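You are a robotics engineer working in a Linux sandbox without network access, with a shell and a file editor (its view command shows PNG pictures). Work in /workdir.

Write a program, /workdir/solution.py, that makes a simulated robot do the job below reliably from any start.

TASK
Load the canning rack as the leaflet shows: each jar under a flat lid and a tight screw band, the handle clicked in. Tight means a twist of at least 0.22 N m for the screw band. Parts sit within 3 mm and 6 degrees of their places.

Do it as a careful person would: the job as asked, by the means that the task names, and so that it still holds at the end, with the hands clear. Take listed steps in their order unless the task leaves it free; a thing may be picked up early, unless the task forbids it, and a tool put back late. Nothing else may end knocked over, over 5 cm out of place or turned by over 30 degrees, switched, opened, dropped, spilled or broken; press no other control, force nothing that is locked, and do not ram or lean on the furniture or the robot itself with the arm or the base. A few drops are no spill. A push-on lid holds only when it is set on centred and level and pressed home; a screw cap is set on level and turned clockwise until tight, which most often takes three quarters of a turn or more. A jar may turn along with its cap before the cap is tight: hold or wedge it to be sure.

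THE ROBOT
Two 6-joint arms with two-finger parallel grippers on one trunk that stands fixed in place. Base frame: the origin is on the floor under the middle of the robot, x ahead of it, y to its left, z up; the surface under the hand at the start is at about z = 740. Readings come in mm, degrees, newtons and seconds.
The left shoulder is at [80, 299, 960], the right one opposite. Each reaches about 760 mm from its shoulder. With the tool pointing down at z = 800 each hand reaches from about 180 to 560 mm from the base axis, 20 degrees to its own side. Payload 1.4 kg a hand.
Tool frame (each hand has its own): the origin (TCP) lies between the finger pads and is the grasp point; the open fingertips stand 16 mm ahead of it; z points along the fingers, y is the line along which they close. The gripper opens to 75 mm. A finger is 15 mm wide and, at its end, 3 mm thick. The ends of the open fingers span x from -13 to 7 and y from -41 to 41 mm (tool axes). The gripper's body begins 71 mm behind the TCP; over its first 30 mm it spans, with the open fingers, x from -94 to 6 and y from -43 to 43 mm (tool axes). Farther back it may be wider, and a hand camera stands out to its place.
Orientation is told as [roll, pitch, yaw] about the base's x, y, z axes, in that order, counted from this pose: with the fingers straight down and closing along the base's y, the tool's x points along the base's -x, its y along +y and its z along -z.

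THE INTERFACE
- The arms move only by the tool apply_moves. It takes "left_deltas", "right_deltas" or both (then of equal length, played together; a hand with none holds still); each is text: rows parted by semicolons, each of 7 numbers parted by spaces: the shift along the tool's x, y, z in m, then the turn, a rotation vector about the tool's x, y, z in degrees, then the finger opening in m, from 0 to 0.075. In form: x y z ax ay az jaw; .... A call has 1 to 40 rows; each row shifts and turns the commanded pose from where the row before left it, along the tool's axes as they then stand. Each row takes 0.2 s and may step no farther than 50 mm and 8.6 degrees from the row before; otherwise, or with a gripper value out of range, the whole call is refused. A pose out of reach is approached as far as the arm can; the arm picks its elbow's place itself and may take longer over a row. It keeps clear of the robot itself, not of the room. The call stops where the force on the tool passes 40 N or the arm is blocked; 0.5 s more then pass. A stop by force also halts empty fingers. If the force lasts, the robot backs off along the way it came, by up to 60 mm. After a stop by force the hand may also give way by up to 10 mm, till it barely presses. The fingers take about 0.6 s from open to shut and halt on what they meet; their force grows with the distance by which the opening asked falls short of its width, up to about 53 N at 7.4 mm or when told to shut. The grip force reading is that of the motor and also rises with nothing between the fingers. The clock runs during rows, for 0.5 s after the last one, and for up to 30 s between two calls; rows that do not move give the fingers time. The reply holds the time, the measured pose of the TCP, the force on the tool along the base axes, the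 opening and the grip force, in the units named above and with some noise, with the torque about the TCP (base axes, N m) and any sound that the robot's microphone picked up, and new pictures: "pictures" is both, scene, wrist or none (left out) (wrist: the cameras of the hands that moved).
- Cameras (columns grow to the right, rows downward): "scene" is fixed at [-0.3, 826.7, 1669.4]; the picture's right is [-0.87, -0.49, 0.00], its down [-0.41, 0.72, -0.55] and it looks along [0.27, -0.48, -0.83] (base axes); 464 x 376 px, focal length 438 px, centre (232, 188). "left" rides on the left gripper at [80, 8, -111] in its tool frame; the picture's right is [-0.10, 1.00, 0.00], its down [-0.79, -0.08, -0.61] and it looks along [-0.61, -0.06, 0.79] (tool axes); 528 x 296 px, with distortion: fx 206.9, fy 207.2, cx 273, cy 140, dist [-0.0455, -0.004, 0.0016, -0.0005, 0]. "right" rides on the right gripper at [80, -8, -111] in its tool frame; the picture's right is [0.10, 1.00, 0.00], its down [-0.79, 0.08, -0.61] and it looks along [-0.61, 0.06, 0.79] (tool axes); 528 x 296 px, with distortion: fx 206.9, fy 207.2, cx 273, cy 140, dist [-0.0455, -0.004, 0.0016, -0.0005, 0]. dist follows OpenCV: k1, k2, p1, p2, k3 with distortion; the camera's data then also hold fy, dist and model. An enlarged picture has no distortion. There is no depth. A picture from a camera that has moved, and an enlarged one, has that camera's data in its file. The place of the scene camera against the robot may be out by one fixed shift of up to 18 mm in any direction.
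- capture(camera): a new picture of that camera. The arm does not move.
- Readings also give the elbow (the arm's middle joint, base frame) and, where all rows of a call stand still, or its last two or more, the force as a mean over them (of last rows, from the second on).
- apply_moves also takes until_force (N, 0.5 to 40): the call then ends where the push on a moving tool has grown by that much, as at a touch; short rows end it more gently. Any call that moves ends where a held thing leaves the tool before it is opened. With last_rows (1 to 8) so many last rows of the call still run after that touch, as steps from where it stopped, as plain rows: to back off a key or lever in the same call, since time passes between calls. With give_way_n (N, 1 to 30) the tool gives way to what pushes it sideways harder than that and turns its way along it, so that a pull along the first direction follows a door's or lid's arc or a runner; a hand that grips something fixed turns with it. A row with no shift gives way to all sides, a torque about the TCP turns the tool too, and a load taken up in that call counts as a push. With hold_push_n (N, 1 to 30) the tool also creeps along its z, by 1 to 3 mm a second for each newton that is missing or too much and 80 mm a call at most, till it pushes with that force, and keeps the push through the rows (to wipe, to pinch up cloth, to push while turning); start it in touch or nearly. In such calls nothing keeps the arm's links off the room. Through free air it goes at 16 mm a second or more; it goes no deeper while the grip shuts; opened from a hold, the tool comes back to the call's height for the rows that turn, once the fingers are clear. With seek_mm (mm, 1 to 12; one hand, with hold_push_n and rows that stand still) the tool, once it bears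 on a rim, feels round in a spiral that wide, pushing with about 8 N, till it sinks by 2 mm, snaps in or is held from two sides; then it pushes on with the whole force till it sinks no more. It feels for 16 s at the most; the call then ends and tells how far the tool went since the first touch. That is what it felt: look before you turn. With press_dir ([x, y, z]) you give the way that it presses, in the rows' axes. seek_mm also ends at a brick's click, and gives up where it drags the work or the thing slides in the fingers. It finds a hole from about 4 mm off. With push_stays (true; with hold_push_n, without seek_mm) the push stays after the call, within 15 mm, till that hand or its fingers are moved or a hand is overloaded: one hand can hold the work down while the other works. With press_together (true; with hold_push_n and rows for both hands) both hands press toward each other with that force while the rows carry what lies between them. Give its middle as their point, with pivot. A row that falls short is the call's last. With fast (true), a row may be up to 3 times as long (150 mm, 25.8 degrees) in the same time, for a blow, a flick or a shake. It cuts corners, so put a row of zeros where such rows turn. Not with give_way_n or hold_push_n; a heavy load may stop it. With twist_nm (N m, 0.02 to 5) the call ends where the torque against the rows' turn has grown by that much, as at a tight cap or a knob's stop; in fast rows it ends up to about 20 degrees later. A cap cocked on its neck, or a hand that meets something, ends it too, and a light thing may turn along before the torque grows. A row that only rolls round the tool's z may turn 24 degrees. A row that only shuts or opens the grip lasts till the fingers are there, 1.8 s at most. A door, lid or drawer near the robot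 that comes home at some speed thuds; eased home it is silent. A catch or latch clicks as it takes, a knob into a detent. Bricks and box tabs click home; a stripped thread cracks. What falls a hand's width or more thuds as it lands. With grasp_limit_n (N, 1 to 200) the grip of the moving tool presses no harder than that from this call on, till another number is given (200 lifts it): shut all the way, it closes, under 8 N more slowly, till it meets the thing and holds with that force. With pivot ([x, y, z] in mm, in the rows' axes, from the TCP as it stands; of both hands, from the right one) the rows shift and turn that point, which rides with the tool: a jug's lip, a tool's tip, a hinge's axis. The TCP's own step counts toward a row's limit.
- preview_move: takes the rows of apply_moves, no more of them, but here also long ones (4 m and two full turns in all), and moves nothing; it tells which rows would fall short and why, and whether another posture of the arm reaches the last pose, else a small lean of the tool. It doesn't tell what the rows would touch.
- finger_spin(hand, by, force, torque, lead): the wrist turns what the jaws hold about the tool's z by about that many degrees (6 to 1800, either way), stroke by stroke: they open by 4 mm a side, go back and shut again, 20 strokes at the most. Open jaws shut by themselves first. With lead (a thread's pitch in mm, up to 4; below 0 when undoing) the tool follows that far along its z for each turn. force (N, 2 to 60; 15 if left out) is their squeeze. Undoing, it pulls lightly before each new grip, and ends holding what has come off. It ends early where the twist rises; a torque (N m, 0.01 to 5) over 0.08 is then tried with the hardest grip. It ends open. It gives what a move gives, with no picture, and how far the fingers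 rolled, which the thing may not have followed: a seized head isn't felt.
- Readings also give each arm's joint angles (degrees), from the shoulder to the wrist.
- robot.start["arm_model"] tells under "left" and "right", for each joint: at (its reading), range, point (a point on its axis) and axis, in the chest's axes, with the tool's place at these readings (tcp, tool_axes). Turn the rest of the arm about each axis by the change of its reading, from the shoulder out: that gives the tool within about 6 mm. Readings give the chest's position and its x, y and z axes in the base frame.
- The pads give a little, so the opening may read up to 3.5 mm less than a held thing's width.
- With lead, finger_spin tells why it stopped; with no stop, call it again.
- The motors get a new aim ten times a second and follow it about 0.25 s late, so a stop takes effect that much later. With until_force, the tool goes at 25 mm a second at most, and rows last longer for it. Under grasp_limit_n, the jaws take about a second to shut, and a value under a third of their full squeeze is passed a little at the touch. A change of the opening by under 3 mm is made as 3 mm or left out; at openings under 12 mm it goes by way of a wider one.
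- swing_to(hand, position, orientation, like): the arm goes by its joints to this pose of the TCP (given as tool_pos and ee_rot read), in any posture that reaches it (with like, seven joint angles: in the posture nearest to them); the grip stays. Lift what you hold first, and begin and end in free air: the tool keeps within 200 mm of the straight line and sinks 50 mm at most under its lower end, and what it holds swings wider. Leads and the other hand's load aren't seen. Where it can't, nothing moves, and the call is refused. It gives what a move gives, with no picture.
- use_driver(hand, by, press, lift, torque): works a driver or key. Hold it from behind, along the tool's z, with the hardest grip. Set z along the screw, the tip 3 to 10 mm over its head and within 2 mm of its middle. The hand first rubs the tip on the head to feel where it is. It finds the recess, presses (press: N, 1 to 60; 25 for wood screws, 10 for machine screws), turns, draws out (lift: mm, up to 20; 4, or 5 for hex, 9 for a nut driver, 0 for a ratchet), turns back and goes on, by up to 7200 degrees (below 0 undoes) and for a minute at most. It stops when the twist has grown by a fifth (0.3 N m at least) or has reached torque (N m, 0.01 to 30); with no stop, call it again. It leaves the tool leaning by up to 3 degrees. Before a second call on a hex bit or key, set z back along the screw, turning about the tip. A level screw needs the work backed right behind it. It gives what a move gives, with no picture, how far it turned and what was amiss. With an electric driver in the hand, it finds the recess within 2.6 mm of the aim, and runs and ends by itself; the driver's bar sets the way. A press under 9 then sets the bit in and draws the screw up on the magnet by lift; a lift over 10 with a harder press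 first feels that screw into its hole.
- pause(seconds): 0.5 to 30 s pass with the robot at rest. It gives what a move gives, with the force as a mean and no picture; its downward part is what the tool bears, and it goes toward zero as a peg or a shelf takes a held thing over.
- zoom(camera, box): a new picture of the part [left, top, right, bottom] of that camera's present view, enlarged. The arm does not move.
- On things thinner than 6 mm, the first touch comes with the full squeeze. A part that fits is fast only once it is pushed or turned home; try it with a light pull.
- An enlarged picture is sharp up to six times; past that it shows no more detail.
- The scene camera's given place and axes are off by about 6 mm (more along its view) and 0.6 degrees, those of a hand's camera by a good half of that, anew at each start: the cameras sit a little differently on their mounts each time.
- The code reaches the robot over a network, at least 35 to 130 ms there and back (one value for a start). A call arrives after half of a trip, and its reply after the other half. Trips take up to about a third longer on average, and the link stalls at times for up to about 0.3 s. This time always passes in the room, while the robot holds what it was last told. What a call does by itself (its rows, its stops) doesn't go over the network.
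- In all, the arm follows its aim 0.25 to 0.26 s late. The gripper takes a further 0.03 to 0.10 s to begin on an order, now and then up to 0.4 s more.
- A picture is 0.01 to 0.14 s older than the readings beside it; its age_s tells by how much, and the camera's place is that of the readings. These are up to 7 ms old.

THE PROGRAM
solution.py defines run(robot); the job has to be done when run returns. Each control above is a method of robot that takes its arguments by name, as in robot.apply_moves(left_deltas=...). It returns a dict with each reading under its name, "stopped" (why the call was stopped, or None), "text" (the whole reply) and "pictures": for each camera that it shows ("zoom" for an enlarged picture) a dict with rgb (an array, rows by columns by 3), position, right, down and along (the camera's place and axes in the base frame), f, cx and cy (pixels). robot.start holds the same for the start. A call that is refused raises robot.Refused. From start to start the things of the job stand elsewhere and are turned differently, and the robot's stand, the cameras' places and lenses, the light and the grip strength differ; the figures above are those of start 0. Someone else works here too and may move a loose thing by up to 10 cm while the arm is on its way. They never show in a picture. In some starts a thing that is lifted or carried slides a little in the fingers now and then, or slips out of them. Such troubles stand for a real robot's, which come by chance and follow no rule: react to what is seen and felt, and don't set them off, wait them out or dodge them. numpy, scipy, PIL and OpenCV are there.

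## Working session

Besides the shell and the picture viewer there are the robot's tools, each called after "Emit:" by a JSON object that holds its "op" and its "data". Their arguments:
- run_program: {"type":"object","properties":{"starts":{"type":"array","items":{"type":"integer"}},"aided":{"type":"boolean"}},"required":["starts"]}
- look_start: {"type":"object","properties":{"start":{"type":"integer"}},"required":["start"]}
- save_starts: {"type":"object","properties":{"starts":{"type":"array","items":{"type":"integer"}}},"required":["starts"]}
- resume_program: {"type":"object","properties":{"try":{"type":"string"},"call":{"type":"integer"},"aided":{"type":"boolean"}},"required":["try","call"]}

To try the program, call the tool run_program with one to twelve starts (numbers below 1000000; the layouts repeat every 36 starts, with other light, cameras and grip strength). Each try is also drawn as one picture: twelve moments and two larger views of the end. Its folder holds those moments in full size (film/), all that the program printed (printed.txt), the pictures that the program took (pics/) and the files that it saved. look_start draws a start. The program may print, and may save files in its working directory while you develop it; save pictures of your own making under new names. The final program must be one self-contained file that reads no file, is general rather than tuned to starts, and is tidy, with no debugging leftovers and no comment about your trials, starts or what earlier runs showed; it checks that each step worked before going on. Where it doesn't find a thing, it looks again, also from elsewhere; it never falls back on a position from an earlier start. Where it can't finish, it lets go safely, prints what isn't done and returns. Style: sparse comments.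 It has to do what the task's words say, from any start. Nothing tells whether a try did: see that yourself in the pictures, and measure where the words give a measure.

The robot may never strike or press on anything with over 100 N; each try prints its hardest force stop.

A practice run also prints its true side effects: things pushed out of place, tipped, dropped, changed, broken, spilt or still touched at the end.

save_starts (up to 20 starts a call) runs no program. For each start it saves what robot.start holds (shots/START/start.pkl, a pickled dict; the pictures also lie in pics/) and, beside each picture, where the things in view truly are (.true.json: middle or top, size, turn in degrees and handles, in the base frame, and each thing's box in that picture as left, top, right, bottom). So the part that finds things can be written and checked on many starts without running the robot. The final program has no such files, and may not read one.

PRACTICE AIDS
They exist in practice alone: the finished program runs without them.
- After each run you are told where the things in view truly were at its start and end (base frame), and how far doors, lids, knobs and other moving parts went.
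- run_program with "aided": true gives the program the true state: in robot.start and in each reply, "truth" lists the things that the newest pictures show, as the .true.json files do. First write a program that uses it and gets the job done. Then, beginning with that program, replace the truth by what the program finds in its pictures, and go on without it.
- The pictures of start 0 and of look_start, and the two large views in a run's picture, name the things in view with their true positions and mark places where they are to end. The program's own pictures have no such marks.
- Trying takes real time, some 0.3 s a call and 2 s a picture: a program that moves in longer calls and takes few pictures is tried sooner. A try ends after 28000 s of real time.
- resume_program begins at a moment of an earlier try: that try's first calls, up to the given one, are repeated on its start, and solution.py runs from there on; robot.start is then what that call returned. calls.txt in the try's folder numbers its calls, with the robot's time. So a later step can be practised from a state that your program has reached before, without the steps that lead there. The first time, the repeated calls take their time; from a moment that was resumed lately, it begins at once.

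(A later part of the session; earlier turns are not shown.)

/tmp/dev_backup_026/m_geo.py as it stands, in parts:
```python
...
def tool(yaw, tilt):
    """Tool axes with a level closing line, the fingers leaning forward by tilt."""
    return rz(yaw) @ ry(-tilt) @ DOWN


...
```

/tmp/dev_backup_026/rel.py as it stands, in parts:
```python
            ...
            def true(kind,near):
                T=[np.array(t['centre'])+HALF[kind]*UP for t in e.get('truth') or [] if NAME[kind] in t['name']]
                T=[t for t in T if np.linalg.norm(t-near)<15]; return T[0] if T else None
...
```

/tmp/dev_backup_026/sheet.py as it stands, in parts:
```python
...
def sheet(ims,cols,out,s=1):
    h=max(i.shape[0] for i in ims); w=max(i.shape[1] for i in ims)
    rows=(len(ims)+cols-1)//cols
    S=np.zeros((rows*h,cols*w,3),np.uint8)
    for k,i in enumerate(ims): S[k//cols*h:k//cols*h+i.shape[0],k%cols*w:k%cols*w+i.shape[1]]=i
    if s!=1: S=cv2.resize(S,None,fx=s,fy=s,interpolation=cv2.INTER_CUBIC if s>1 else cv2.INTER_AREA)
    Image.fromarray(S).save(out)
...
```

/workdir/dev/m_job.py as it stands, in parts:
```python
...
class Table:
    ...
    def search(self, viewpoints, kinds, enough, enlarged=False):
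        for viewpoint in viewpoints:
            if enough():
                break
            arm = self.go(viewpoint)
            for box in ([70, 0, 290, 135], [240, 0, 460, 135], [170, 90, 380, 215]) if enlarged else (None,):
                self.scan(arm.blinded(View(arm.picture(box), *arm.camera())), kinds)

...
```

```bash
cd /workdir/dev; sed -n 401,790p m_work.py; cat m_dev.py
```

```text
        self.log("lid at", tips, arm.point(hold.top) - rest, arm.q[2])  #D
        if not self.holding(arm, "lid"):
            raise Failed("the lid has slipped out")
        self.stage[k] = ASKEW
        self.release(arm, OPENING["lid"])
        arm.jaw = 75.0
        arm.rise(35, 10.0, 3)
        self.seat_lid(k)

    def seat_lid(self, k):
        """Sees that a lid lies level on its jar; if not, pinches it and the neck together, which centres it."""
        arm = self.left
        for _ in range(4):
            guess = self.ring(k, LID_TOP)
            if np.linalg.norm(arm.point(grip_point("lid", 10)) - guess - 42 * UP) > 25:
                plan = self.stance(arm, "lid", guess, TILTS)
                self.travel(arm, guess + 42 * UP - tool(*plan[1:]) @ grip_point("lid", plan[2]), tool(*plan[1:]))
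            found = self.locate(arm, "lid", guess, 14, 3.0)
            if found is None:
                self.review(k)
                raise Failed("the lid does not show on its jar")
            top, axis = found
            self.log("lid off", top - guess, lean_of(axis), self.true("flat", top), self.true("jelly", top))  #D
            if lean_of(axis) < 3.3 and flat(top - guess) < 7:
                self.stage[k] = LID
                return
            way = bearing(top - guess if lean_of(axis) < 3.3 else -axis)
            place = at_height(top - polar(1.5, way), guess[2] - 2)
            plan = self.stance(arm, "lid", place, TILTS, across=polar(1, way + 90))
            if plan is None:
                break
            axes, held = tool(*plan[1:]), grip_point("lid", plan[2])
            self.travel(arm, place + 22 * UP - axes @ held, axes)
            arm.jaw = OPENING["lid"]
            arm.settle(place, held, axes, 1.2, 2.0)
            self.log("pinch", wrap(plan[1] + 90 - way, 180), plan[2], arm.point(held) - place)  #D
            arm.grip(46.5)
            self.log("  width", arm.width)  #D
            arm.grip(OPENING["lid"])
            arm.jaw = 75.0
            arm.rise(42, 10.0, 3)
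        raise Failed("the lid stays askew on its jar")

    def load_band(self, k):
        arm = self.left
        self.fetch("band", self.ring(k, BAND_SET))
        for shift in ([0, 0], [0, 0], [0, 2], [0, -2], [2.5, 0], [-3, 0]):
            lid, axis, axes = self.over_jar(k, "lid")
            self.log("target lid", lid - self.ring(k, LID_TOP), lean_of(axis), self.true("flat", lid))  #D
            if lean_of(axis) > 4.5 or flat(lid - self.ring(k, 0)) > 8:
                self.stage[k] = ASKEW
                return
            self.hook_band(lid, axes, shift)
            if self.band_is_on(lid):
                break
        else:
            raise Failed("the band does not go over its lid")
        arm.move(arm.pose()[0], wait=0)
        self.stage[k], top = BAND, arm.point(self.hold.top)
        self.release(arm, OPENING["band"])
        self.screw(k, top)

    def hook_band(self, lid, axes, shift):
        """Hooks the band's low side over the lid, draws it back till it bears there, and lets it down level."""
        arm, foot, obstacles = self.left, self.hold.foot, self.obstacles(lid)

        def pose(way, along, depth, lean):
            leaning = rot(polar(lean, way + 90)) @ axes
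            return lid + rz(way) @ [shift[0] + along, shift[1], -depth] - leaning @ foot, leaning

        def merit(lean):
            poses = [pose(ahead, 0, depth, lean) for depth in (-10, 5)]
            return min(self.gap(arm, poses, obstacles, arm.width, False), 2) - 9 * sum(not arm.reaches(*p, -2) for p in poses)

        ahead = bearing(axes[:, 1]) - 90
        lean = max(HOOK_LEANS, key=merit)
        way, lean = ahead + 180 * (lean < 0), abs(lean)
        p, leaning = pose(way, 0.5, -10, lean)
        arm.move(p, leaning, 15.0, 2)
        above = p + leaning @ foot + 10 * (arm.arc(foot) - UP)
        if not arm.trim(above, foot, 0.9, 3.0, 4) and flat(arm.point(foot) - above) > 3:
            return
        arm.lower(foot, lid[2] - 3, 2.0)
        self.log("hook", way - ahead, self.hold.tilt, (arm.point(foot) - lid) @ rz(way), arm.q[2])  #D
        arm.follow([pose(way, along, 4, lean) for along in (-1.5, -3.5, -5.5)], 1, -polar(0.8, way, 2.5))
        drawn = (arm.point(foot) - lid) @ rz(way) - [*shift, 0]
        self.log("  drawn", drawn)  #D
        if drawn[2] > 2:
            return
        path = [pose(way, drawn[0] - 0.5, depth, lean) for depth, lean in ((5, 8), (6.5, 5), (8, 2), (9, 0))]
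        arm.follow(path, 1, -polar(0.6, way, 3.0))
        self.log("  level", (arm.point(foot) - lid) @ rz(way))  #D
        if arm.point(foot)[2] > lid[2] - 4.5:
            arm.wiggle(1.0, 4.0)
            self.log("  wiggled", (arm.point(foot) - lid) @ rz(way))  #D

    def band_is_on(self, lid):
        """Whether the held band has got down to the thread; in doubt it is lifted, to see if the jar comes along."""
        arm, hold = self.left, self.hold
        seen = self.check_hold(arm, arm.look(arm.point(hold.top) + circle(36)))
        p, axes = arm.pose()
        depth = lid[2] - arm.point(hold.foot)[2]
        self.log("  depth", depth, lean_of(axes @ hold.axis), self.peek(lid))  #D
        if depth < 2 or (seen and depth > 4.3 and lean_of(axes @ hold.axis) < 5):
            return depth >= 2
        arm.move(p + 25 * UP, axes, 6.0, 3)
        view = arm.look(lid + circle(36), lid + circle(36, 30)).without(arm.point(hold.top) + solid("band"))
        shown = view.free(view.project(lid + circle(22, 0, 12))).sum()
        tone = ring_tones(view, lid, np.eye(3), 16, 19, 22)
        self.log("  lifted", shown, tone, self.peek(lid))  #D
        if shown >= 3 and tone[2] > 0.3 and tone[1] < 0.7 * tone[2]:
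            return False
        arm.move(p, axes, 6.0, 1, -3 * UP)
        return True

    def check_band(self, k, guess):
        found = self.locate(self.left, "band", guess, 10, 5.0)
        if found is None:
            self.left.rise(35)
            self.review(k)
            raise Failed("the band does not show on its jar")
        return found[0]

    def band_pose(self, place, yaw, tilt, roll, top):
        """The tool's pose when it holds a band whose jar leans in its ring, standing on the edge of its foot."""
        lean, a = rot(polar(roll, yaw)), np.radians(abs(roll))
        along = place[2] - self.plate - (29.5 - 28 * np.sin(a)) / np.cos(a)
        axes = lean @ tool(yaw, tilt)
        return at_height(place, self.plate + 29.5) + along * lean[:, 2] - axes @ top, axes

    def stroke_range(self, place, tilt, roll=0.0):
        """The yaws between which the hand can turn a band, with the jar leaning sideways by roll."""
        arm, obstacles, runs = self.left, self.obstacles(place), [[]]
        for yaw in arm.heading(place) + np.arange(95, -96, -5):
            poses = [self.band_pose(place, yaw, tilt, r, grip_point("band", tilt)) for r in {0.0, roll}]
            if all(arm.reaches(*pose) for pose in poses) and self.gap(arm, poses, obstacles, 66, False) >= 6:
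                runs[-1].append(yaw)
            else:
                runs.append([])
        longest = max(runs, key=len) or [arm.heading(place)]
        return longest[0], longest[-1]

    def swivel(self, place, yaw, tilt):
        """Turns the open hand about a band."""
        arm, top = self.left, grip_point("band", tilt)
        poses = arm.line((arm.point(top), arm.pose()[1]), (place, tool(yaw, tilt)), 12, 8.0)
        arm.follow([(p - axes @ top, axes) for p, axes in poses], 0)
        arm.anchor()

    def surround(self, k, place, yaw, tilt):
        """Brings the open fingers round a band on its jar; gives where its top truly is."""
        arm, top, axes = self.left, grip_point("band", tilt), tool(yaw, tilt)
        if np.linalg.norm(arm.point(top) - place) < 14:
            self.swivel(place, yaw, tilt)
        else:
            arm.jaw = 75.0
            self.travel(arm, place + 35 * UP - axes @ top, axes)
        return self.check_band(k, place)

    def take_band(self, place, yaw, tilt):
        """Grips a band on its jar; gives where its top lies in the tool's axes."""
        arm, top = self.left, grip_point("band", tilt)
        if np.linalg.norm(arm.point(top) - place) > 7 or abs(rotvec(arm.pose()[1] @ tool(yaw, tilt).T)).max() > 5:
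            self.swivel(place, yaw, tilt)
        arm.trim(place, top, 1.3, 2.0, 3)
        self.log("regrip", arm.point(top) - place)  #D
        arm.grip(0.0)
        if not self.holding(arm, "band"):
            raise Failed("the fingers missed the band on its jar")
        p, axes = arm.pose()
        return (place - p) @ axes * [1, 0, 1]

    def screw(self, k, place=None):
        """Turns a band down its thread stroke by stroke, till it sinks no more, and then tight."""
        arm, seat = self.left, self.ring(k, BAND_TOP)
        ranges = {tilt: self.stroke_range(seat, tilt) for tilt in TILTS}
        tilt = max(ranges, key=lambda t: ranges[t][0] - ranges[t][1] - 1.5 * abs(t - 5))
        (start, end), place = ranges[tilt], seat + 3 * UP if place is None else place
        sinking, heights, resisted = THREAD_PITCH * (start - end) / 360, [], 0
        self.log("strokes", tilt, start - end)  #D
        for _ in range(4 + int(1000 / max(start - end, 90))):
            place = self.surround(k, place, start, tilt)
            heights.append(place[2])
            descent = max(heights) - place[2]
            self.log("band height", place[2] - seat[2], descent)  #D
            if len(heights) > 1 and heights[-2] - heights[-1] < 0.35 * sinking:
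                tight = self.tighten(k, place)
                resisted += tight
                # a wedged thread can resist before it is run down, so the descent has to bear the twist out
                if tight and (descent > 0.8 * THREAD_PITCH or resisted == 3):
                    self.stage[k] = TIGHT
                    return
                place = self.surround(k, place, start, tilt)
            top = self.take_band(place, start, tilt)
            place = place - np.clip(THREAD_PITCH - descent, 0, sinking) * UP
            yaws = np.linspace(start, end, int((start - end) / 7.5) + 2)[1:]
            arm.follow([self.band_pose(place, yaw, tilt, 0, top) for yaw in yaws], 1, -12 * UP)
            self.log("stroke", arm.point(top) - place, self.twist(top))  #D
            arm.move(arm.pose()[0], wait=0)
            self.release(arm, OPENING["band"])
        raise Failed("the band does not go down its thread")

    def twist(self, top):
        """The torque that the hand feels about the band."""
        reply, axes = self.left.reply, self.left.pose()[1]
        return np.array(reply["left_torque"]) - np.cross(axes @ top, reply["left_force"]) / 1000

    def tighten(self, k, place):
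        """Wedges the jar by leaning it in its ring, so that it can't turn along, and twists the band."""
        arm = self.left
        plans = [(min(a - b, 80) - 0.5 * abs(tilt - 5), tilt, way, (a + b) / 2, min(a - b, 80) / 2)
                 for tilt in TILTS for way in (1, -1) for a, b in [self.stroke_range(place, tilt, 16 * way)]]
        _, tilt, way, middle, half = max(plans)
        start, end = middle + half, middle - half
        self.log("wedge plan", tilt, way, start - end)  #D
        top = self.take_band(place, start, tilt)
        self.log("before", self.peek(place))  #D
        yaw, moment, twist = start - 10, 0.0, 0.0
        arm.follow([self.band_pose(place, start - 10 * t, tilt, 13 * way * t, top) for t in np.linspace(0.2, 1, 5)], 1, -12 * UP)
        while twist < TWIST and yaw > end + 12:
            axis = arm.pose()[1] @ (UP @ tool(0, tilt))
            roll, moment, yaw = way * np.clip(lean_of(axis) + 1, 14, 19), min(moment + 0.15, 0.75), yaw - 4
            arm.follow([self.band_pose(place, y, tilt, roll, top) for y in (yaw + 2, yaw)], 1, -12 * UP, polar(way * moment, yaw))
            twist = self.twist(top) @ axis
            self.log("wedge", yaw - start, lean_of(axis), twist, self.peek(place))  #D
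        arm.follow([self.band_pose(place, yaw - 12 * t * t, tilt, 13 * way * (1 - t), top) for t in np.linspace(0.1, 1, 7)], 1, -5 * UP)
        arm.move(place - tool(yaw - 14, tilt) @ top, tool(yaw - 14, tilt), wait=1)
        self.release(arm, OPENING["band"])
        if twist < TWIST:
            return False
        arm.jaw = 75.0
        arm.rise(40, 12.0, 3)
        found = self.locate(arm, "band", place, 12)
        self.log("tight", found and (found[0] - self.ring(k, BAND_TOP), lean_of(found[1])), self.peek(place))  #D
        return bool(found and lean_of(found[1]) < 4 and found[0][2] < self.ring(k, BAND_TOP)[2] + 3.5)

    def find_socket(self, yaw):
        """Looks past the held rod for the hole in the middle of the rack."""
        arm, hold = self.left, self.hold
        axes = tool(yaw, hold.tilt)
        for attempt, aside in enumerate((16, -24, 28, -12)):
            self.travel(arm, self.socket() + rz(yaw) @ [min(25 - 3 * hold.tilt, 0), aside, 80] - axes @ hold.foot, axes)
            self.track(self.rack_view(arm, 125).without(*self.standing()))
            hole = measure_socket(arm.look(self.socket() + circle(24)), self.socket())
            self.log("socket", hole is not None and hole - self.socket())  #D
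            if hole is not None:
                return hole
            if attempt == 1:
                self.find_rack()
        self.find_rack()
        return self.socket()

    def push_home(self, hole, tip, axes):
        """Pushes ever harder, as long as the rod stays in the socket, till it is heard to snap in."""
        arm = self.left
        for force in (8, 12, 16, 20, 25):
            p = arm.point(tip)
            arm.follow([(p - depth * UP - axes @ tip, axes) for depth in (2, 4)], 2, -force * UP)
            self.log("push", force, arm.point(tip) - hole, arm.snapped)  #D
            if arm.snapped or flat(arm.point(tip) - hole) > 9:
                break
        arm.move(arm.pose()[0], wait=1)

    def load_handle(self):
        arm = self.left
        self.fetch("handle", self.socket() + 170 * UP)
        hold, tip, level = self.hold, self.hold.foot, None
        yaw = self.placing("handle", self.socket() + 170 * UP, hold.tilt, hold.top)[0]
        hole, axes = self.find_socket(yaw), tool(yaw, hold.tilt)
        self.travel(arm, hole + 28 * UP - axes @ tip, axes)
        view = arm.look(arm.point(tip) + circle(18, -8), arm.point(tip) + circle(18, 70))
        seen, share = measure_rod(view, arm.point(tip), axes @ hold.axis)
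        self.log("rod", hold.tilt, (seen - arm.point(tip)) @ rz(yaw), share, view.free(view.project(seen - 8 * UP)))  #D
        if share > 0.6:
            shift = (seen - arm.point(tip)) @ rz(yaw) * [view.free(view.project(seen - 8 * UP)), 1, 0]
            tip = tip + (rz(yaw) @ shift) @ axes
        arm.snapped = False
        for shift in [np.zeros(3)] + sorted(lattice(2.2, 6.6, 2.2, 0), key=lambda s: np.hypot(s[0], 1.8 * s[1])):
            spot = hole + rz(yaw) @ shift + (level or 0) * UP
            off = arm.land(spot, tip, axes, 5.0 if level else 10.0, 0.5, 2.5) + spot - hole
            arm.wiggle(1.5, 7.0)
            depth = (arm.point(tip) - hole)[2]
            self.log("land", shift, off @ rz(yaw), depth)  #D
            if depth < min(level or 0, off[2]) - 4 or depth < -9:
                self.push_home(hole, tip, axes)
                if arm.snapped:
                    return self.leave_handle()
                arm.rise(40, 8.0)
            else:
                level = level or off[2]
            if not self.holding(arm, "handle"):
                break
        raise Failed("the handle does not go into its socket")

    def leave_handle(self):
        self.handle_in = True
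        self.things.append(Thing("handle", at_height(self.rack, KNOB_TOP)))
        self.release(self.left)
        self.left.rise(60)

    def review(self, k):
        """Looks what a ring holds, and takes that as its stage; where nothing can be made out, the stage stays."""
        arm, seen, known = self.left, [], min(self.stage[k], BAND)
        self.find_rack()
        for yaw in (0, 45, -45):
            top = self.ring(k, JAR_TOP)
            self.aim_at(arm, top, yaw, 0, 200, JAR_TOP + (110 if self.hold else 50))
            view = arm.look(top + circle(48, 8), self.ring(k, PLATE) + circle(30))
            for stage, kind, z in ((BAND, "band", BAND_TOP + 3), (LID, "lid", LID_TOP), (JAR, "jar", JAR_TOP)):
                found = identify(view, kind, self.ring(k, z), 10, 4.0)
                if found and coloured_like(view, kind, found[0], levelling(found[1]).T):
                    seen.append(stage)
            spots = dark_spots(view, top, 30)
            if len(spots) and (flat(spots[:, None] - rack_holes(self.rack)[12 + 3 * k:][:3]).min(0) < 3.5).all():
                seen.append(EMPTY)
            if seen and max(seen) >= known:
                break
        self.log("review", k, self.stage[k], seen)  #D
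        if seen and max(seen) != known:
            self.stage[k] = ASKEW if max(seen) == LID else max(seen)

    def step(self):
        """Does the next thing that the leaflet asks for; far rings come before near ones."""
        if not self.prepared:
            return self.prepare()
        k = min(range(6), key=lambda k: (PHASE[self.stage[k]], -self.stage[k], -self.left.distance(self.ring(k, 0))))
        self.save(); self.log("==", k, self.stage)  #D
        if self.stage[k] == TIGHT:
            return self.load_handle()
        if self.hold and self.stage[k] in (ASKEW, BAND):
            self.put_down(self.working, self.resting_places())
        (self.load_jar, self.load_lid, self.seat_lid, self.load_band, self.screw)[self.stage[k]](k)

    def work(self):
        """Goes on step by step; gives the reason if it gets no further."""
        best, troubles = 0, 0
        while not self.handle_in:
            try:
                self.step()
                reason = "the steps do not hold"
            except (Failed, self.left.robot.Refused) as trouble:
                reason = str(trouble)
                self.log("TROUBLE", reason)  #D
                if self.hold and self.hold.kind == "handle" and self.left.snapped:
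                    self.attempt(self.leave_handle)
                else:
                    self.attempt(self.recover)
            progress = sum(self.stage) + self.prepared
            best, troubles = max(best, progress), 0 if progress > best else troubles + 1
            if troubles > 7:
                return reason

    def attempt(self, action):
        try:
            action()
        except (Failed, self.left.robot.Refused) as trouble:
            self.log("TROUBLE in", action.__name__, trouble)  #D
            return False
        return True

    def withdraw(self):
        """Puts down what is still held and takes the hand clear."""
        arm = self.working
        if self.hold:
            self.attempt(lambda: self.put_down(arm, self.resting_places()))
        if arm.jaw < 75:
            self.attempt(lambda: self.release(arm))
        self.attempt(lambda: self.park(arm))

    def missing(self):
        counts = [(sum(s < stage for s in self.stage), what) for stage, what in
                  ((JAR, "jars to load"), (LID, "lids to set on"), (TIGHT, "bands to screw tight"))]
        return [f"{n} {what}" for n, what in counts if n] + ["the handle to click in"] * (not self.handle_in)


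def run(robot):
    job = Job(robot)
    job = begin(robot)  #D
    reason = job.work()
    job.withdraw()
    job.log("end", job.stage, job.handle_in)  #D
    if not job.handle_in:
        print(f"Not done, as {reason}. Still left: {', '.join(job.missing())}.")


import pickle, time, traceback
class Logged:
    def __init__(self, robot):
        self._r = robot; self.start = robot.start; self.Refused = robot.Refused; self._n = 0; self.note = None; self.clock = 0; self.truth = []
        self._f = open('log.pkl', 'wb'); self._put('start', {}, robot.start)
    def _put(self, name, kw, r):
        d = dict(r); d['wall'] = time.time(); d['cpu'] = time.process_time(); d['note'] = self.note; self.note = None; d['pictures'] = {c: {k: v for k, v in p.items() if k != 'rgb'} for c, p in (r.get('pictures') or {}).items()}
        self.clock = r.get('clock', self.clock)
        if r.get('pictures'): self.truth = r.get('truth') or []
        pickle.dump((self._n, name, kw, d), self._f); self._f.flush()
    def __getattr__(self, name):
        fn = getattr(self._r, name)
        def call(**kw):
            self._n += 1
            if self._n > 1700: raise SystemExit('call budget')
            try: r = fn(**kw)
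            except self.Refused as e:
                LOG.write(f"{self._n} !! refused {name} {e}\n"); self._put(name, kw, dict(text=str(e))); raise
            self._put(name, kw, r)
            extra = [l for l in r.get('text', '').splitlines() if not l.startswith(('left_', 'right_', 'clock', 'chest', 'left joints', 'right joints', 'head pan', 'stops so far'))]
            if name not in ('zoom', 'capture', 'preview_move') and (r.get('stopped') or extra): LOG.write(f"{self._n} !! {name} {r.get('stopped')} {extra}\n")
            return r
        return call
LOG = open('notes.txt', 'w', buffering=1); STATES = open('states.pkl', 'wb')
def fmt(v):
    if isinstance(v, (float, np.floating)): return f'{v:.2f}'
    if isinstance(v, np.ndarray): return '[' + ' '.join(f'{x:.{2 if np.abs(v).max() < 1.5 else 1}f}' for x in v.ravel()) + ']'
    if isinstance(v, (list, tuple)): return '(' + ' '.join(map(fmt, v)) + ')'
    return str(v)
def _log(self, *a):
    r = self.left.robot; LOG.write(f'{r._n} {r.clock:.0f}s ' + ' '.join(map(fmt, a)) + '\n')
def _true(self, name, near):
    c = [t for t in self.left.robot.truth if name in t['name']]
    if not c: return None
    t = min(c, key=lambda t: flat(np.array(t['centre']) - near)); return [int(v) for v in t['centre'] + [t['yaw'], t['tilt']]]
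def _peek(self, near):
    if not AIDED: return ''
    self.left.picture([200, 20, 340, 160]); j, b, r = _true(self, 'jelly', near), _true(self, 'band', near), _true(self, 'rack', near)
    return 'jar', j, 'band', b, 'rel', j and b and wrap(b[3] - j[3]), 'rack', r
def _save(self):
    strip = lambda a: {k: v for k, v in a.__dict__.items() if k not in ("robot", "lens", "reply")}
    d = {k: v for k, v in self.__dict__.items() if k not in ('left', 'right', 'working', 'things', 'hold', 'misses')}
    pickle.dump((self.left.robot._n, dict(job=d, things=[t.__dict__ for t in self.things], working=self.working.hand, left=strip(self.left), right=strip(self.right))), STATES); STATES.flush()
def _load(self, st):
    self.__dict__.update(st['job']); self.things = [Thing(**t) for t in st['things']]; self.working = getattr(self, st['working'])
    self.left.__dict__.update(st['left']); self.right.__dict__.update(st['right'])
Table.log, Table.peek, Table.true, Table.save, Table.restore = _log, _peek, _true, _save, _load
_look = Arm.look
def _look_logged(self, *c):
    self.robot.note = dict(camera=self.camera(), pose=self.pose(), width=self.width); return _look(self, *c)
Arm.look = _look_logged
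AIDED = False
def begin(robot):
    global AIDED
    AIDED = 'truth' in robot.start
    if len(robot.start.get('pictures') or {}) < 3:
        robot.start = dict(robot.start, pictures={h: robot.capture(camera=h)['pictures'][h] for h in ('left', 'right')})
    return Job(Logged(robot))
def guarded(job, f, *a):
    job.save(); job.log('==', f.__name__, *[x for x in a if isinstance(x, (int, str))])
    try: f(*a); return True
    except Exception as e:
        job.log('EXC', traceback.format_exc() if not isinstance(e, Failed) else e); print(f.__name__, a, repr(e)); return False
```

```bash
cd /workdir/runs; head -3 028_start3/prev.txt; wc -l 028_start*/prev.txt; grep -c body 028_start*/prev.txt
```

```text
30 786 -40 -135 | left hand would fall short: row 1, 2 (row 1: the arm would meet the other arm; short by 186.0 mm and 100.0 degrees; no clear posture reaches the last pose from here)
30 786 -40 -120 | left hand would fall short: row 1, 2 (row 1: the arm would meet the other arm; short by 187.0 mm and 87.0 degrees; no clear posture reaches the last pose from here)
30 786 -40 -105 | left hand would fall short: row 1, 2 (row 1: the arm would meet the other arm; short by 186.0 mm and 75.0 degrees; no clear posture reaches the last pose from here)
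   189 028_start0/prev.txt
   189 028_start17/prev.txt
   189 028_start3/prev.txt
   189 028_start39/prev.txt
   756 total
028_start0/prev.txt:45
028_start17/prev.txt:42
028_start3/prev.txt:44
028_start39/prev.txt:71
```

```bash
cd /workdir/runs; cat > /tmp/an.py <<'E'
import re,sys
for s in (3,17,0,39):
    print('start',s)
    T={}
    for l in open(f'028_start{s}/prev.txt'):
        k,t=l.split(' | ',1); y,z,tilt,yaw=map(int,k.split())
        m=re.search(r'row ([\d, ]+) \(row (\d): ([^;]*); short by ([\d.]+) mm and ([\d.]+)',t)
        if not m: c='ok' if 'fall short' not in t else '?'
        else:
            why='B' if 'body' in m[3] else 'O' if 'other' in m[3] else 'J' if 'joint' in m[3] or 'limit' in m[3] else 'R' if 'reach' in m[3] else m[3][:3]
            c=f"{why}{m[2]}:{130+float(m[4]):.0f}" if m[2]=='2' else f'{why}1'
        T.setdefault((y,z),{}).setdefault(tilt,[]).append(c)
    for k,v in T.items():
        print(k,'   ',' '.join(f'{y:>7}' for y in (-135,-120,-105,-90,-75,-60,-45,-20,0)))
        for t,r in v.items(): print(f'      {t:4d}   ',' '.join(f'{c:>7}' for c in r))
E
python3 /tmp/an.py; cut -d'|' -f2 028_start*/prev.txt | sed 's/[0-9.]\+/N/g' | sort | uniq -c | sort -rn | head -20
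```

```text
start 3
(30, 786)        -135    -120    -105     -90     -75     -60     -45     -20       0
       -40         O1      O1      O1      O1      O1      O1      O1      O1      O1
       -25         O1      O1      O1      O1      O1      O1      O1      O1      O1
       -10         O1      O1      O1      O1      O1      O1      O1      O1      O1
         0         O1      O1      O1      O1      O1      O1      O1      O1      O1
        10         O1      O1      O1      O1      O1      O1      O1      O1      O1
        25         O1      O1      O1      O1      O1      O1      O1      O1      O1
        40     B2:223      O1      O1      O1      O1      O1      O1      O1      O1
(-100, 786)        -135    -120    -105     -90     -75     -60     -45     -20       0
       -40         O1      O1      O1      O1      O1      O1      O1      O1      O1
       -25         O1      O1      O1      O1      O1      O1      O1      O1      O1
       -10         O1      O1      O1      O1      O1      O1      O1      O1      O1
         0         O1      O1      O1      O1      O1      O1      O1      O1      O1
        10         O1      O1      O1      O1      O1      O1      O1      O1      O1
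        25         O1      O1      O1      O1      O1      O1      O1      O1      O1
        40         O1      O1      O1      O1      O1      O1      O1      O1      O1
(180, 835)        -135    -120    -105     -90     -75     -60     -45     -20       0
       -40         O1      O1      O1      O1      O1      O1      O1      O1      J1
       -25         O1      O1      O1      O1      O1      O1      O1  B2:193  B2:179
       -10         O1      O1      O1  B2:221  B2:215  B2:210  B2:202  B2:189  B2:175
         0     B2:230  B2:229  B2:224  B2:218  B2:215  B2:210  B2:204  B2:188  B2:173
        10     B2:222  B2:223  B2:220  B2:218  B2:216  B2:214  B2:209  B2:193  B2:177
        25     B2:214  B2:216  B2:215  B2:219  B2:222  B2:218  B2:214  B2:206  B2:185
        40         J1  B2:213  B2:212  B2:221  B2:228  B2:237  B2:267  B2:301  B2:312
start 17
(30, 786)        -135    -120    -105     -90     -75     -60     -45     -20       0
       -40         O1      O1      O1      O1      O1      O1      O1      O1      O1
       -25         O1      O1      O1      O1      O1      O1      O1      O1      O1
       -10         O1      O1      O1      O1      O1      O1      O1      O1      O1
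         0         O1      O1      O1      O1      O1      O1      O1      O1      O1
        10         O1      O1      O1      O1      O1      O1      O1      O1      O1
        25         O1      O1      O1      O1      O1      O1      O1      O1      O1
        40         O1  O2:246  B2:225      O1      O1      O1      O1      O1      O1
(-100, 786)        -135    -120    -105     -90     -75     -60     -45     -20       0
       -40         O1      O1      O1      O1      O1      O1      O1      O1      O1
       -25         O1      O1      O1      O1      O1      O1      O1      O1      O1
       -10         O1      O1      O1      O1      O1      O1      O1      O1      O1
         0         O1      O1      O1      O1      O1      O1      O1      O1      O1
        10         O1      O1      O1      O1      O1      O1      O1      O1      O1
        25         O1      O1      O1      O1      O1      O1      O1      O1      O1
        40         O1      O1      O1      O1      O1      O1      O1      O1      O1
(180, 835)        -135    -120    -105     -90     -75     -60     -45     -20       0
       -40         O1      O1      O1      O1      O1      O1      J1      J1      J1
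       -25         O1      O1      O1      O1      O1      O1  O2:220  B2:189  B2:177
       -10         O1      O1      O1      O1      O1  B2:208  B2:200  B2:186  B2:175
         0     B2:227  B2:227  B2:223  B2:215  B2:214  B2:210  B2:203  B2:186  B2:172
        10     B2:220  B2:220  B2:218  B2:215  B2:216  B2:213  B2:207  B2:192  B2:176
        25     B2:212  B2:215  B2:214  B2:216  B2:219  B2:218  B2:213  B2:208  B2:183
        40         J1  B2:212  B2:212  B2:218  B2:224  B2:234  B2:263  B2:296  B2:304
start 0
(30, 786)        -135    -120    -105     -90     -75     -60     -45     -20       0
       -40         O1      O1      O1      O1      O1      O1      O1      O1      O1
       -25         O1      O1      O1      O1      O1      O1      O1      O1      O1
       -10         O1      O1      O1      O1      O1      O1      O1      O1      O1
         0         O1      O1      O1      O1      O1      O1      O1      O1      O1
        10         O1      O1      O1      O1      O1      O1      O1      O1      O1
        25         O1      O1      O1      O1      O1      O1      O1      O1      O1
        40     B2:221  B2:224  B2:225  B2:226      O1      O1      O1      O1      O1
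(-100, 786)        -135    -120    -105     -90     -75     -60     -45     -20       0
       -40         O1      O1      O1      O1      O1      O1      O1      O1      O1
       -25         O1      O1      O1      O1      O1      O1      O1      O1      O1
       -10         O1      O1      O1      O1      O1      O1      O1      O1      O1
         0         O1      O1      O1      O1      O1      O1      O1      O1      O1
        10         O1      O1      O1      O1      O1      O1      O1      O1      O1
        25         O1      O1      O1      O1      O1      O1      O1      O1      O1
        40         O1      O1      O1      O1      O1      O1      O1      O1      O1
(180, 835)        -135    -120    -105     -90     -75     -60     -45     -20       0
       -40         O1      O1      O1      O1      O1      O1      O1      J1      J1
       -25         O1      O1      O1      O1      O1      O1      O1  B2:188  B2:177
       -10         O1      O1      O1      O1      O1  B2:210  B2:202  B2:187  B2:175
         0     B2:228  B2:226  B2:223  B2:215  B2:215  B2:209  B2:203  B2:186  B2:173
        10     B2:220  B2:220  B2:218  B2:215  B2:217  B2:214  B2:208  B2:192  B2:176
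        25     B2:214  B2:216  B2:214  B2:217  B2:220  B2:217  B2:214  B2:209  B2:184
        40         J1  B2:213  B2:211  B2:218  B2:224  B2:235  B2:265  B2:297  B2:307
start 39
(30, 786)        -135    -120    -105     -90     -75     -60     -45     -20       0
       -40         O1      O1      O1      O1      O1      O1      O1      O1      O1
       -25         O1      O1      O1      O1      O1      O1      O1      O1      O1
       -10         O1      O1      O1      O1      O1      O1      O1      O1  B2:169
         0         O1      O1      O1      O1      O1      O1      O1      O1      O1
        10         O1      O1      O1      O1      O1      O1      O1      O1      O1
        25     B2:240  B2:238  B2:232  B2:228  B2:234  B2:233  B2:264      O1      O1
        40     B2:222  B2:224  B2:225  B2:228  B2:238  B2:244  B2:273  B2:309      O1
(-100, 786)        -135    -120    -105     -90     -75     -60     -45     -20       0
       -40         O1      O1      O1      O1      O1      O1      O1      O1      O1
       -25         O1      O1      O1      O1      O1      O1      O1      O1      O1
       -10         O1      O1      O1      O1      O1      O1      O1      O1      O1
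         0         O1      O1      O1      O1      O1      O1      O1      O1      O1
        10         O1      O1      O1      O1      O1      O1      O1      O1      O1
        25         O1      O1      O1      O1      O1      O1      O1      O1      O1
        40         O1      O1      O1      O1      O1      O1      O1      O1      O1
(180, 835)        -135    -120    -105     -90     -75     -60     -45     -20       0
       -40         O1      O1      O1      O1  B2:210  B2:207      J1      J1      J1
       -25     B2:289  B2:275  B2:254  B2:228  B2:214  B2:208  B2:203  B2:191  B2:177
       -10     B2:240  B2:237  B2:230  B2:221  B2:214  B2:210  B2:202  B2:187  B2:174
         0     B2:227  B2:226  B2:222  B2:217  B2:215  B2:209  B2:203  B2:186  B2:173
        10     B2:219  B2:220  B2:217  B2:217  B2:214  B2:214  B2:208  B2:192  B2:176
        25     B2:214  B2:214  B2:214  B2:217  B2:219  B2:217  B2:215  B2:209  B2:182
        40         J1  B2:211  B2:211  B2:220  B2:227  B2:235  B2:265  B2:298  B2:306
    539  left hand would fall short: row N, N (row N: the arm would meet the other arm; short by N mm and N degrees; no clear posture reaches the last pose from here)
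    202  left hand would fall short: row N (row N: the arm would meet the robot's body; short by N mm and N degrees; no clear posture reaches the last pose from here)
     13  left hand would fall short: row N, N (row N: joint N at its end (N is at the shoulder); short by N mm and N degrees; no clear posture reaches the last pose from here)
      2  left hand would fall short: row N (row N: the arm would meet the other arm; short by N mm and N degrees; no clear posture reaches the last pose from here)
```

```bash
cd /workdir; python3 -c "
from PIL import Image
import glob
a=[Image.open(f'shots/{s}/pics/'+[f for f in sorted(__import__('os').listdir(f'shots/{s}/pics')) if f.endswith('scene.png')][0]) for s in (3,17)]
W=Image.new('RGB',(464*4,376*2))
for i,x in enumerate(a): W.paste(x.resize((928,752),Image.LANCZOS),(928*i,0))
W.save('dev/sheet.png')"; ls shots; python3 - <<'E'
import json,glob
for s in range(20):
    f=glob.glob(f'/workdir/shots/{s}/pics/*scene.true.json')
    if not f: continue
    T=json.load(open(f[0]))
    T=T if isinstance(T,list) else T.get('things',T)
    def rng(n):
        c=[t['centre'] for t in T if n in t['name']]
        return (min(x[0] for x in c),max(x[0] for x in c),min(x[1] for x in c),max(x[1] for x in c),len(c)) if c else None
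    print(s,'lid',rng('flat'),'band',rng('band'),'jar',rng('jelly'),'rack',rng('rack')[::2][:2],'h',rng('handle'))
E
```

```text
0
1
10
11
12
13
14
15
16
17
18
19
2
3
38
4
5
6
7
8
9
0 lid (268.0, 352.0, -100.0, 80.0, 6) band (357.0, 436.0, -95.0, 80.0, 3) jar (262.0, 418.0, 499.0, 739.0, 6) rack (404.0, 290.0) h None
1 lid (318.0, 402.0, -150.0, 30.0, 6) band (488.0, 609.0, -166.0, 51.0, 3) jar (301.0, 484.0, 460.0, 743.0, 6) rack (455.0, 254.0) h None
2 lid (368.0, 452.0, -150.0, 30.0, 6) band (407.0, 516.0, -143.0, 36.0, 3) jar (380.0, 559.0, 446.0, 662.0, 6) rack (579.0, 256.0) h None
3 lid (218.0, 302.0, -150.0, 30.0, 6) band (350.0, 403.0, -137.0, 27.0, 3) jar (230.0, 458.0, 448.0, 687.0, 6) rack (413.0, 254.0) h None
4 lid (318.0, 402.0, -200.0, -20.0, 6) band (456.0, 490.0, -205.0, -2.0, 3) jar (315.0, 481.0, 396.0, 696.0, 6) rack (415.0, 196.0) h None
5 lid (261.0, 347.0, -206.0, -25.0, 6) band (261.0, 428.0, -153.0, 12.0, 3) jar (250.0, 431.0, 396.0, 639.0, 6) rack (461.0, 199.0) h None
6 lid (318.0, 402.0, -200.0, -20.0, 6) band (443.0, 550.0, -200.0, -11.0, 3) jar (298.0, 471.0, 394.0, 621.0, 6) rack (476.0, 185.0) h None
7 lid (368.0, 452.0, -150.0, 30.0, 6) band (458.0, 551.0, -107.0, 13.0, 3) jar (340.0, 578.0, 451.0, 683.0, 6) rack (531.0, 248.0) h None
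8 lid (348.0, 433.0, -107.0, 73.0, 6) band (387.0, 531.0, -101.0, -16.0, 3) jar (353.0, 574.0, 487.0, 701.0, 6) rack (479.0, 287.0) h None
9 lid (301.0, 396.0, -149.0, 36.0, 6) band (342.0, 480.0, -145.0, 25.0, 3) jar (324.0, 514.0, 456.0, 687.0, 6) rack (435.0, 257.0) h None
10 lid (268.0, 352.0, -200.0, -20.0, 6) band (410.0, 436.0, -200.0, -12.0, 3) jar (247.0, 464.0, 399.0, 686.0, 6) rack (452.0, 184.0) h None
11 lid (266.0, 355.0, -91.0, 91.0, 6) band (398.0, 439.0, -93.0, 87.0, 3) jar (247.0, 426.0, 512.0, 728.0, 6) rack (397.0, 315.0) h None
12 lid (368.0, 452.0, -200.0, -20.0, 6) band (509.0, 612.0, -169.0, -3.0, 3) jar (393.0, 520.0, 410.0, 623.0, 6) rack (470.0, 189.0) h None
13 lid (268.0, 352.0, -200.0, -20.0, 6) band (276.0, 411.0, -154.0, -18.0, 3) jar (261.0, 406.0, 413.0, 614.0, 6) rack (343.0, 194.0) h None
14 lid (268.0, 352.0, -200.0, -20.0, 6) band (400.0, 436.0, -187.0, -20.0, 3) jar (243.0, 433.0, 395.0, 641.0, 6) rack (382.0, 178.0) h None
15 lid (268.0, 352.0, -200.0, -20.0, 6) band (403.0, 459.0, -220.0, -6.0, 3) jar (260.0, 408.0, 396.0, 611.0, 6) rack (458.0, 197.0) h None
16 lid (368.0, 452.0, -200.0, -20.0, 6) band (448.0, 540.0, -154.0, 22.0, 3) jar (348.0, 505.0, 393.0, 681.0, 6) rack (515.0, 195.0) h None
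17 lid (244.0, 328.0, -100.0, 80.0, 6) band (255.0, 403.0, -95.0, 99.0, 3) jar (290.0, 451.0, 486.0, 723.0, 6) rack (385.0, 292.0) h None
18 lid (362.0, 454.0, -143.0, 41.0, 6) band (416.0, 529.0, -37.0, 65.0, 3) jar (348.0, 557.0, 448.0, 740.0, 6) rack (532.0, 245.0) h None
19 lid (268.0, 352.0, -100.0, 80.0, 6) band (343.0, 434.0, -102.0, 128.0, 3) jar (299.0, 426.0, 499.0, 721.0, 6) rack (415.0, 295.0) h None
```

View /workdir/dev/sheet.png

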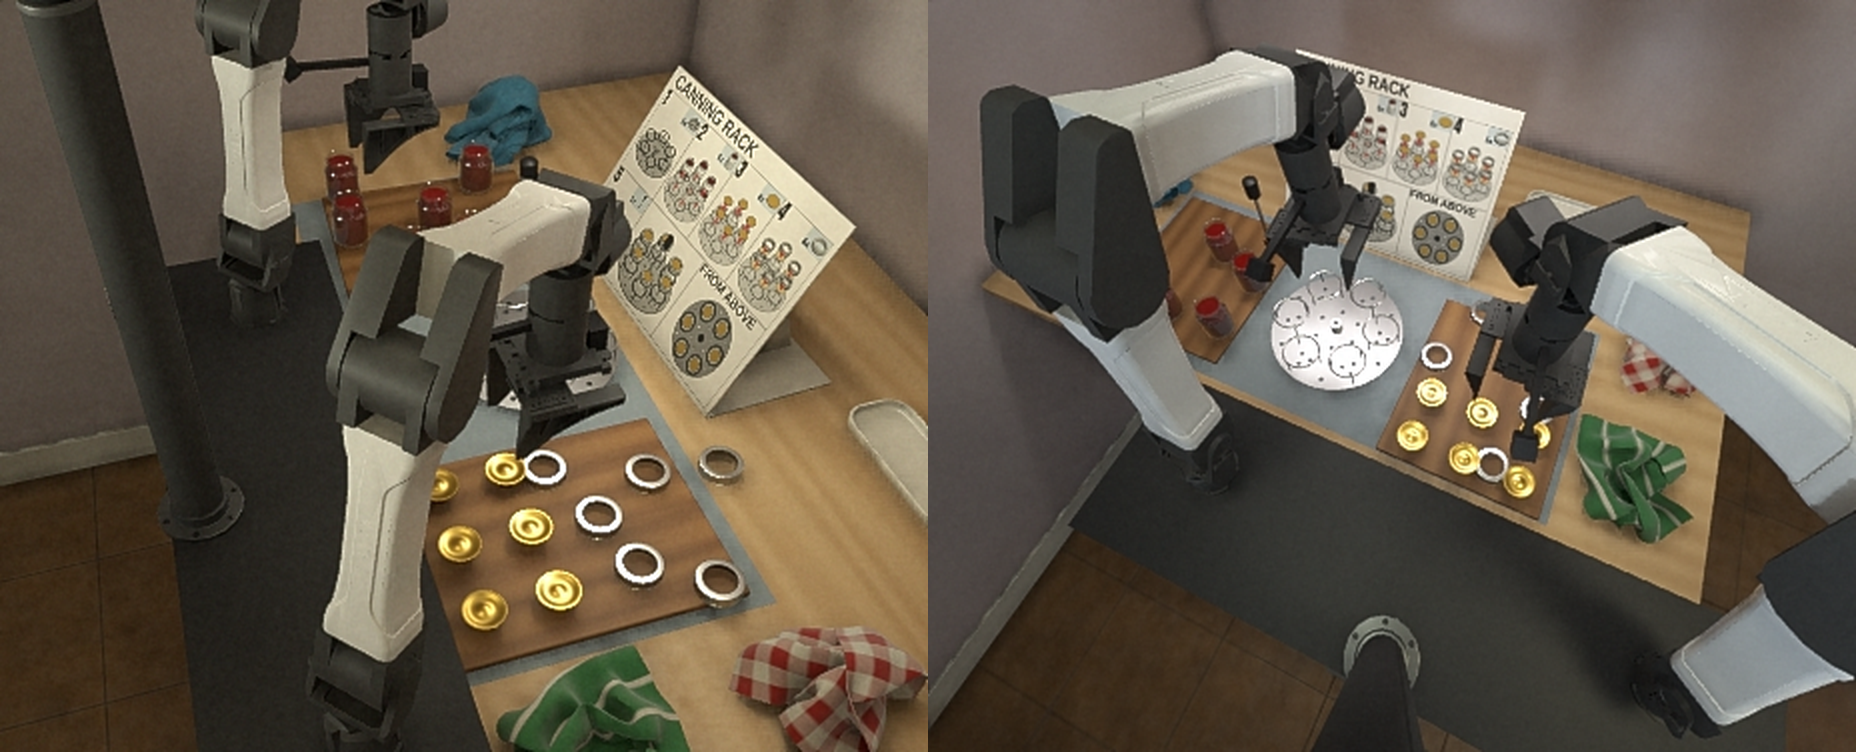

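```bash
cd /workdir/dev; cat > /tmp/fitb.py <<'E'
import re,sys,numpy as np
sys.path.insert(0,'/workdir/dev')
exec(open('/workdir/dev/m_geo.py').read())
FINGER = np.array([[6, 3, 15.5], [-6, 3, 15.5], [6, 5, 0], [-18, 4, 0], [6, 9, -16], [-33, 6, -18],
                   [6, 16, -36], [-50, 10, -38], [6, 22, -58], [-25, 22, -58], [-70, 14, -60]])
BODY = np.array([[x, y, -71] for x in (6, -27, -60, -94) for y in (-45, -15, 15, 45)]
                + [[x, y, -130] for x in (-9, -79) for y in (-35, 35)])
D=[]
for s in (3,17,0,39):
    for l in open(f'/workdir/runs/028_start{s}/prev.txt'):
        k,t=l.split(' | ',1); y,z,tilt,yaw=map(int,k.split())
        m=re.search(r'row ([\d, ]+) \(row (\d): ([^;]*); short by ([\d.]+) mm and ([\d.]+)',t)
        if m and 'body' in m[3] and m[2]=='2': D.append((y,z,tilt,yaw,130+float(m[4])))
from collections import defaultdict
G=defaultdict(list)
for d in D: G[d[:4]].append(d[4])
f=FINGER+[0,32.5,0]; F=np.r_[f,f*[1,-1,1]]
for k,v in sorted(G.items()):
    y,z,tilt,yaw=k; x=np.mean(v); a=tool(yaw,tilt); p=np.array([x,y,z])
    pf=p+F@a.T; pb=p+BODY@a.T; cam=p+a@[80,8,-111]; w=p+a@[-44,0,-166]
    i=pf[:,0].argmin(); j=pb[:,0].argmin()
    print(k,len(v),f'x {x:.0f} finger {pf[i,0]:.0f}@{pf[i,2]:.0f} body {pb[j,0]:.0f}@{pb[j,2]:.0f} cam {cam[0]:.0f}@{cam[2]:.0f} wrist {w[0]:.0f}@{w[2]:.0f}')
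E
python3 /tmp/fitb.py
```

```text
(30, 786, -10, 0) 1 x 169 finger 160@772 body 175@857 cam 109@909 wrist 241@942
(30, 786, 25, -135) 1 x 240 finger 180@870 body 169@890 cam 330@853 wrist 261@955
(30, 786, 25, -120) 1 x 238 finger 179@870 body 171@890 cam 305@853 wrist 253@955
(30, 786, 25, -105) 1 x 232 finger 177@870 body 174@890 cam 271@853 wrist 240@955
(30, 786, 25, -90) 1 x 228 finger 174@836 body 183@848 cam 236@853 wrist 228@955
(30, 786, 25, -75) 1 x 234 finger 174@836 body 181@848 cam 211@853 wrist 226@955
(30, 786, 25, -60) 1 x 233 finger 171@836 body 176@848 cam 180@853 wrist 218@955
(30, 786, 25, -45) 1 x 264 finger 204@836 body 206@908 cam 185@853 wrist 243@955
(30, 786, 40, -135) 3 x 222 finger 178@877 body 172@901 cam 321@820 wrist 274@941
(30, 786, 40, -120) 2 x 224 finger 176@877 body 172@901 cam 297@820 wrist 260@941
(30, 786, 40, -105) 3 x 225 finger 176@877 body 175@901 cam 267@820 wrist 244@941
(30, 786, 40, -90) 2 x 227 finger 172@827 body 182@837 cam 235@820 wrist 227@941
(30, 786, 40, -75) 1 x 238 finger 175@827 body 182@837 cam 211@820 wrist 219@941
(30, 786, 40, -60) 1 x 244 finger 176@827 body 175@891 cam 185@820 wrist 208@941
(30, 786, 40, -45) 1 x 273 finger 205@827 body 194@891 cam 185@820 wrist 221@941
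(30, 786, 40, -20) 1 x 309 finger 251@827 body 225@891 cam 187@820 wrist 240@941
(180, 835, -40, -75) 1 x 210 finger 166@883 body 177@893 cam 220@971 wrist 246@934
(180, 835, -40, -60) 1 x 207 finger 169@827 body 189@893 cam 219@971 wrist 277@934
(180, 835, -25, -135) 1 x 289 finger 193@860 body 175@919 cam 313@969 wrist 211@967
(180, 835, -25, -120) 1 x 275 finger 190@860 body 178@860 cam 295@969 wrist 220@967
(180, 835, -25, -105) 1 x 254 finger 186@860 body 181@860 cam 268@969 wrist 226@967
(180, 835, -25, -90) 1 x 228 finger 174@890 body 183@902 cam 236@969 wrist 228@967
(180, 835, -25, -75) 1 x 214 finger 166@890 body 177@902 cam 215@969 wrist 242@967
(180, 835, -25, -60) 1 x 208 finger 170@890 body 181@902 cam 202@969 wrist 263@967
(180, 835, -25, -45) 1 x 203 finger 169@823 body 189@902 cam 191@969 wrist 281@967
(180, 835, -25, -20) 4 x 190 finger 167@823 body 198@902 cam 169@969 wrist 294@967
(180, 835, -25, 0) 4 x 178 finger 166@823 body 202@902 cam 152@969 wrist 288@967
(180, 835, -10, -135) 1 x 240 finger 151@882 body 134@889 cam 288@958 wrist 189@991
(180, 835, -10, -120) 1 x 237 finger 157@882 body 146@889 cam 274@958 wrist 201@991
(180, 835, -10, -105) 1 x 230 finger 165@882 body 159@889 cam 253@958 wrist 211@991
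(180, 835, -10, -90) 2 x 221 finger 166@893 body 176@906 cam 229@958 wrist 221@991
(180, 835, -10, -75) 2 x 214 finger 163@893 body 173@906 cam 207@958 wrist 233@991
(180, 835, -10, -60) 4 x 210 finger 164@893 body 174@906 cam 187@958 wrist 246@991
(180, 835, -10, -45) 4 x 202 finger 166@893 body 174@906 cam 165@958 wrist 253@991
(180, 835, -10, -20) 4 x 187 finger 167@821 body 178@906 cam 134@958 wrist 255@991
(180, 835, -10, 0) 4 x 175 finger 166@821 body 181@906 cam 115@958 wrist 247@991
(180, 835, 0, -135) 4 x 228 finger 146@895 body 130@906 cam 290@946 wrist 197@1001
(180, 835, 0, -120) 4 x 227 finger 152@895 body 141@906 cam 274@946 wrist 205@1001
(180, 835, 0, -105) 4 x 223 finger 160@895 body 155@906 cam 251@946 wrist 212@1001
(180, 835, 0, -90) 4 x 216 finger 162@893 body 171@906 cam 224@946 wrist 216@1001
(180, 835, 0, -75) 4 x 215 finger 161@893 body 170@906 cam 202@946 wrist 226@1001
(180, 835, 0, -60) 4 x 210 finger 159@893 body 168@906 cam 176@946 wrist 232@1001
(180, 835, 0, -45) 4 x 203 finger 160@893 body 167@906 cam 152@946 wrist 234@1001
(180, 835, 0, -20) 4 x 186 finger 162@893 body 165@906 cam 114@946 wrist 228@1001
(180, 835, 0, 0) 4 x 173 finger 167@820 body 167@906 cam 93@946 wrist 217@1001
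(180, 835, 10, -135) 4 x 220 finger 146@906 body 132@921 cam 295@930 wrist 210@1006
(180, 835, 10, -120) 4 x 221 finger 151@906 body 142@921 cam 277@930 wrist 213@1006
(180, 835, 10, -105) 4 x 218 finger 158@906 body 154@921 cam 251@930 wrist 214@1006
(180, 835, 10, -90) 4 x 216 finger 162@891 body 171@904 cam 224@930 wrist 216@1006
(180, 835, 10, -75) 4 x 216 finger 159@891 body 168@904 cam 198@930 wrist 220@1006
(180, 835, 10, -60) 4 x 214 finger 159@891 body 166@904 cam 172@930 wrist 221@1006
(180, 835, 10, -45) 4 x 208 finger 158@891 body 163@904 cam 144@930 wrist 218@1006
(180, 835, 10, -20) 4 x 192 finger 159@891 body 160@904 cam 103@930 wrist 206@1006
(180, 835, 10, 0) 4 x 176 finger 160@891 body 158@904 cam 78@930 wrist 191@1006
(180, 835, 25, -135) 4 x 214 finger 154@919 body 143@939 cam 304@902 wrist 235@1004
(180, 835, 25, -120) 4 x 215 finger 156@919 body 149@939 cam 282@902 wrist 230@1004
(180, 835, 25, -105) 4 x 214 finger 159@919 body 156@939 cam 253@902 wrist 222@1004
(180, 835, 25, -90) 4 x 217 finger 163@885 body 172@897 cam 225@902 wrist 217@1004
(180, 835, 25, -75) 4 x 220 finger 160@885 body 167@897 cam 197@902 wrist 212@1004
(180, 835, 25, -60) 4 x 218 finger 155@885 body 161@897 cam 165@902 wrist 202@1004
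(180, 835, 25, -45) 4 x 214 finger 154@885 body 156@957 cam 135@902 wrist 193@1004
(180, 835, 25, -20) 4 x 208 finger 161@885 body 152@957 cam 99@902 wrist 180@1004
(180, 835, 25, 0) 4 x 184 finger 154@885 body 137@957 cam 64@902 wrist 153@1004
(180, 835, 40, -120) 4 x 212 finger 164@926 body 160@950 cam 285@869 wrist 249@990
(180, 835, 40, -105) 4 x 212 finger 163@926 body 161@950 cam 254@869 wrist 230@990
(180, 835, 40, -90) 4 x 219 finger 165@876 body 174@886 cam 227@869 wrist 219@990
(180, 835, 40, -75) 4 x 226 finger 162@876 body 169@886 cam 199@869 wrist 207@990
(180, 835, 40, -60) 4 x 235 finger 167@876 body 167@940 cam 176@869 wrist 199@990
(180, 835, 40, -45) 4 x 265 finger 197@876 body 186@940 cam 177@869 wrist 213@990
(180, 835, 40, -20) 4 x 298 finger 240@876 body 214@940 cam 176@869 wrist 229@990
(180, 835, 40, 0) 4 x 307 finger 265@876 body 231@940 cam 175@869 wrist 234@990
```

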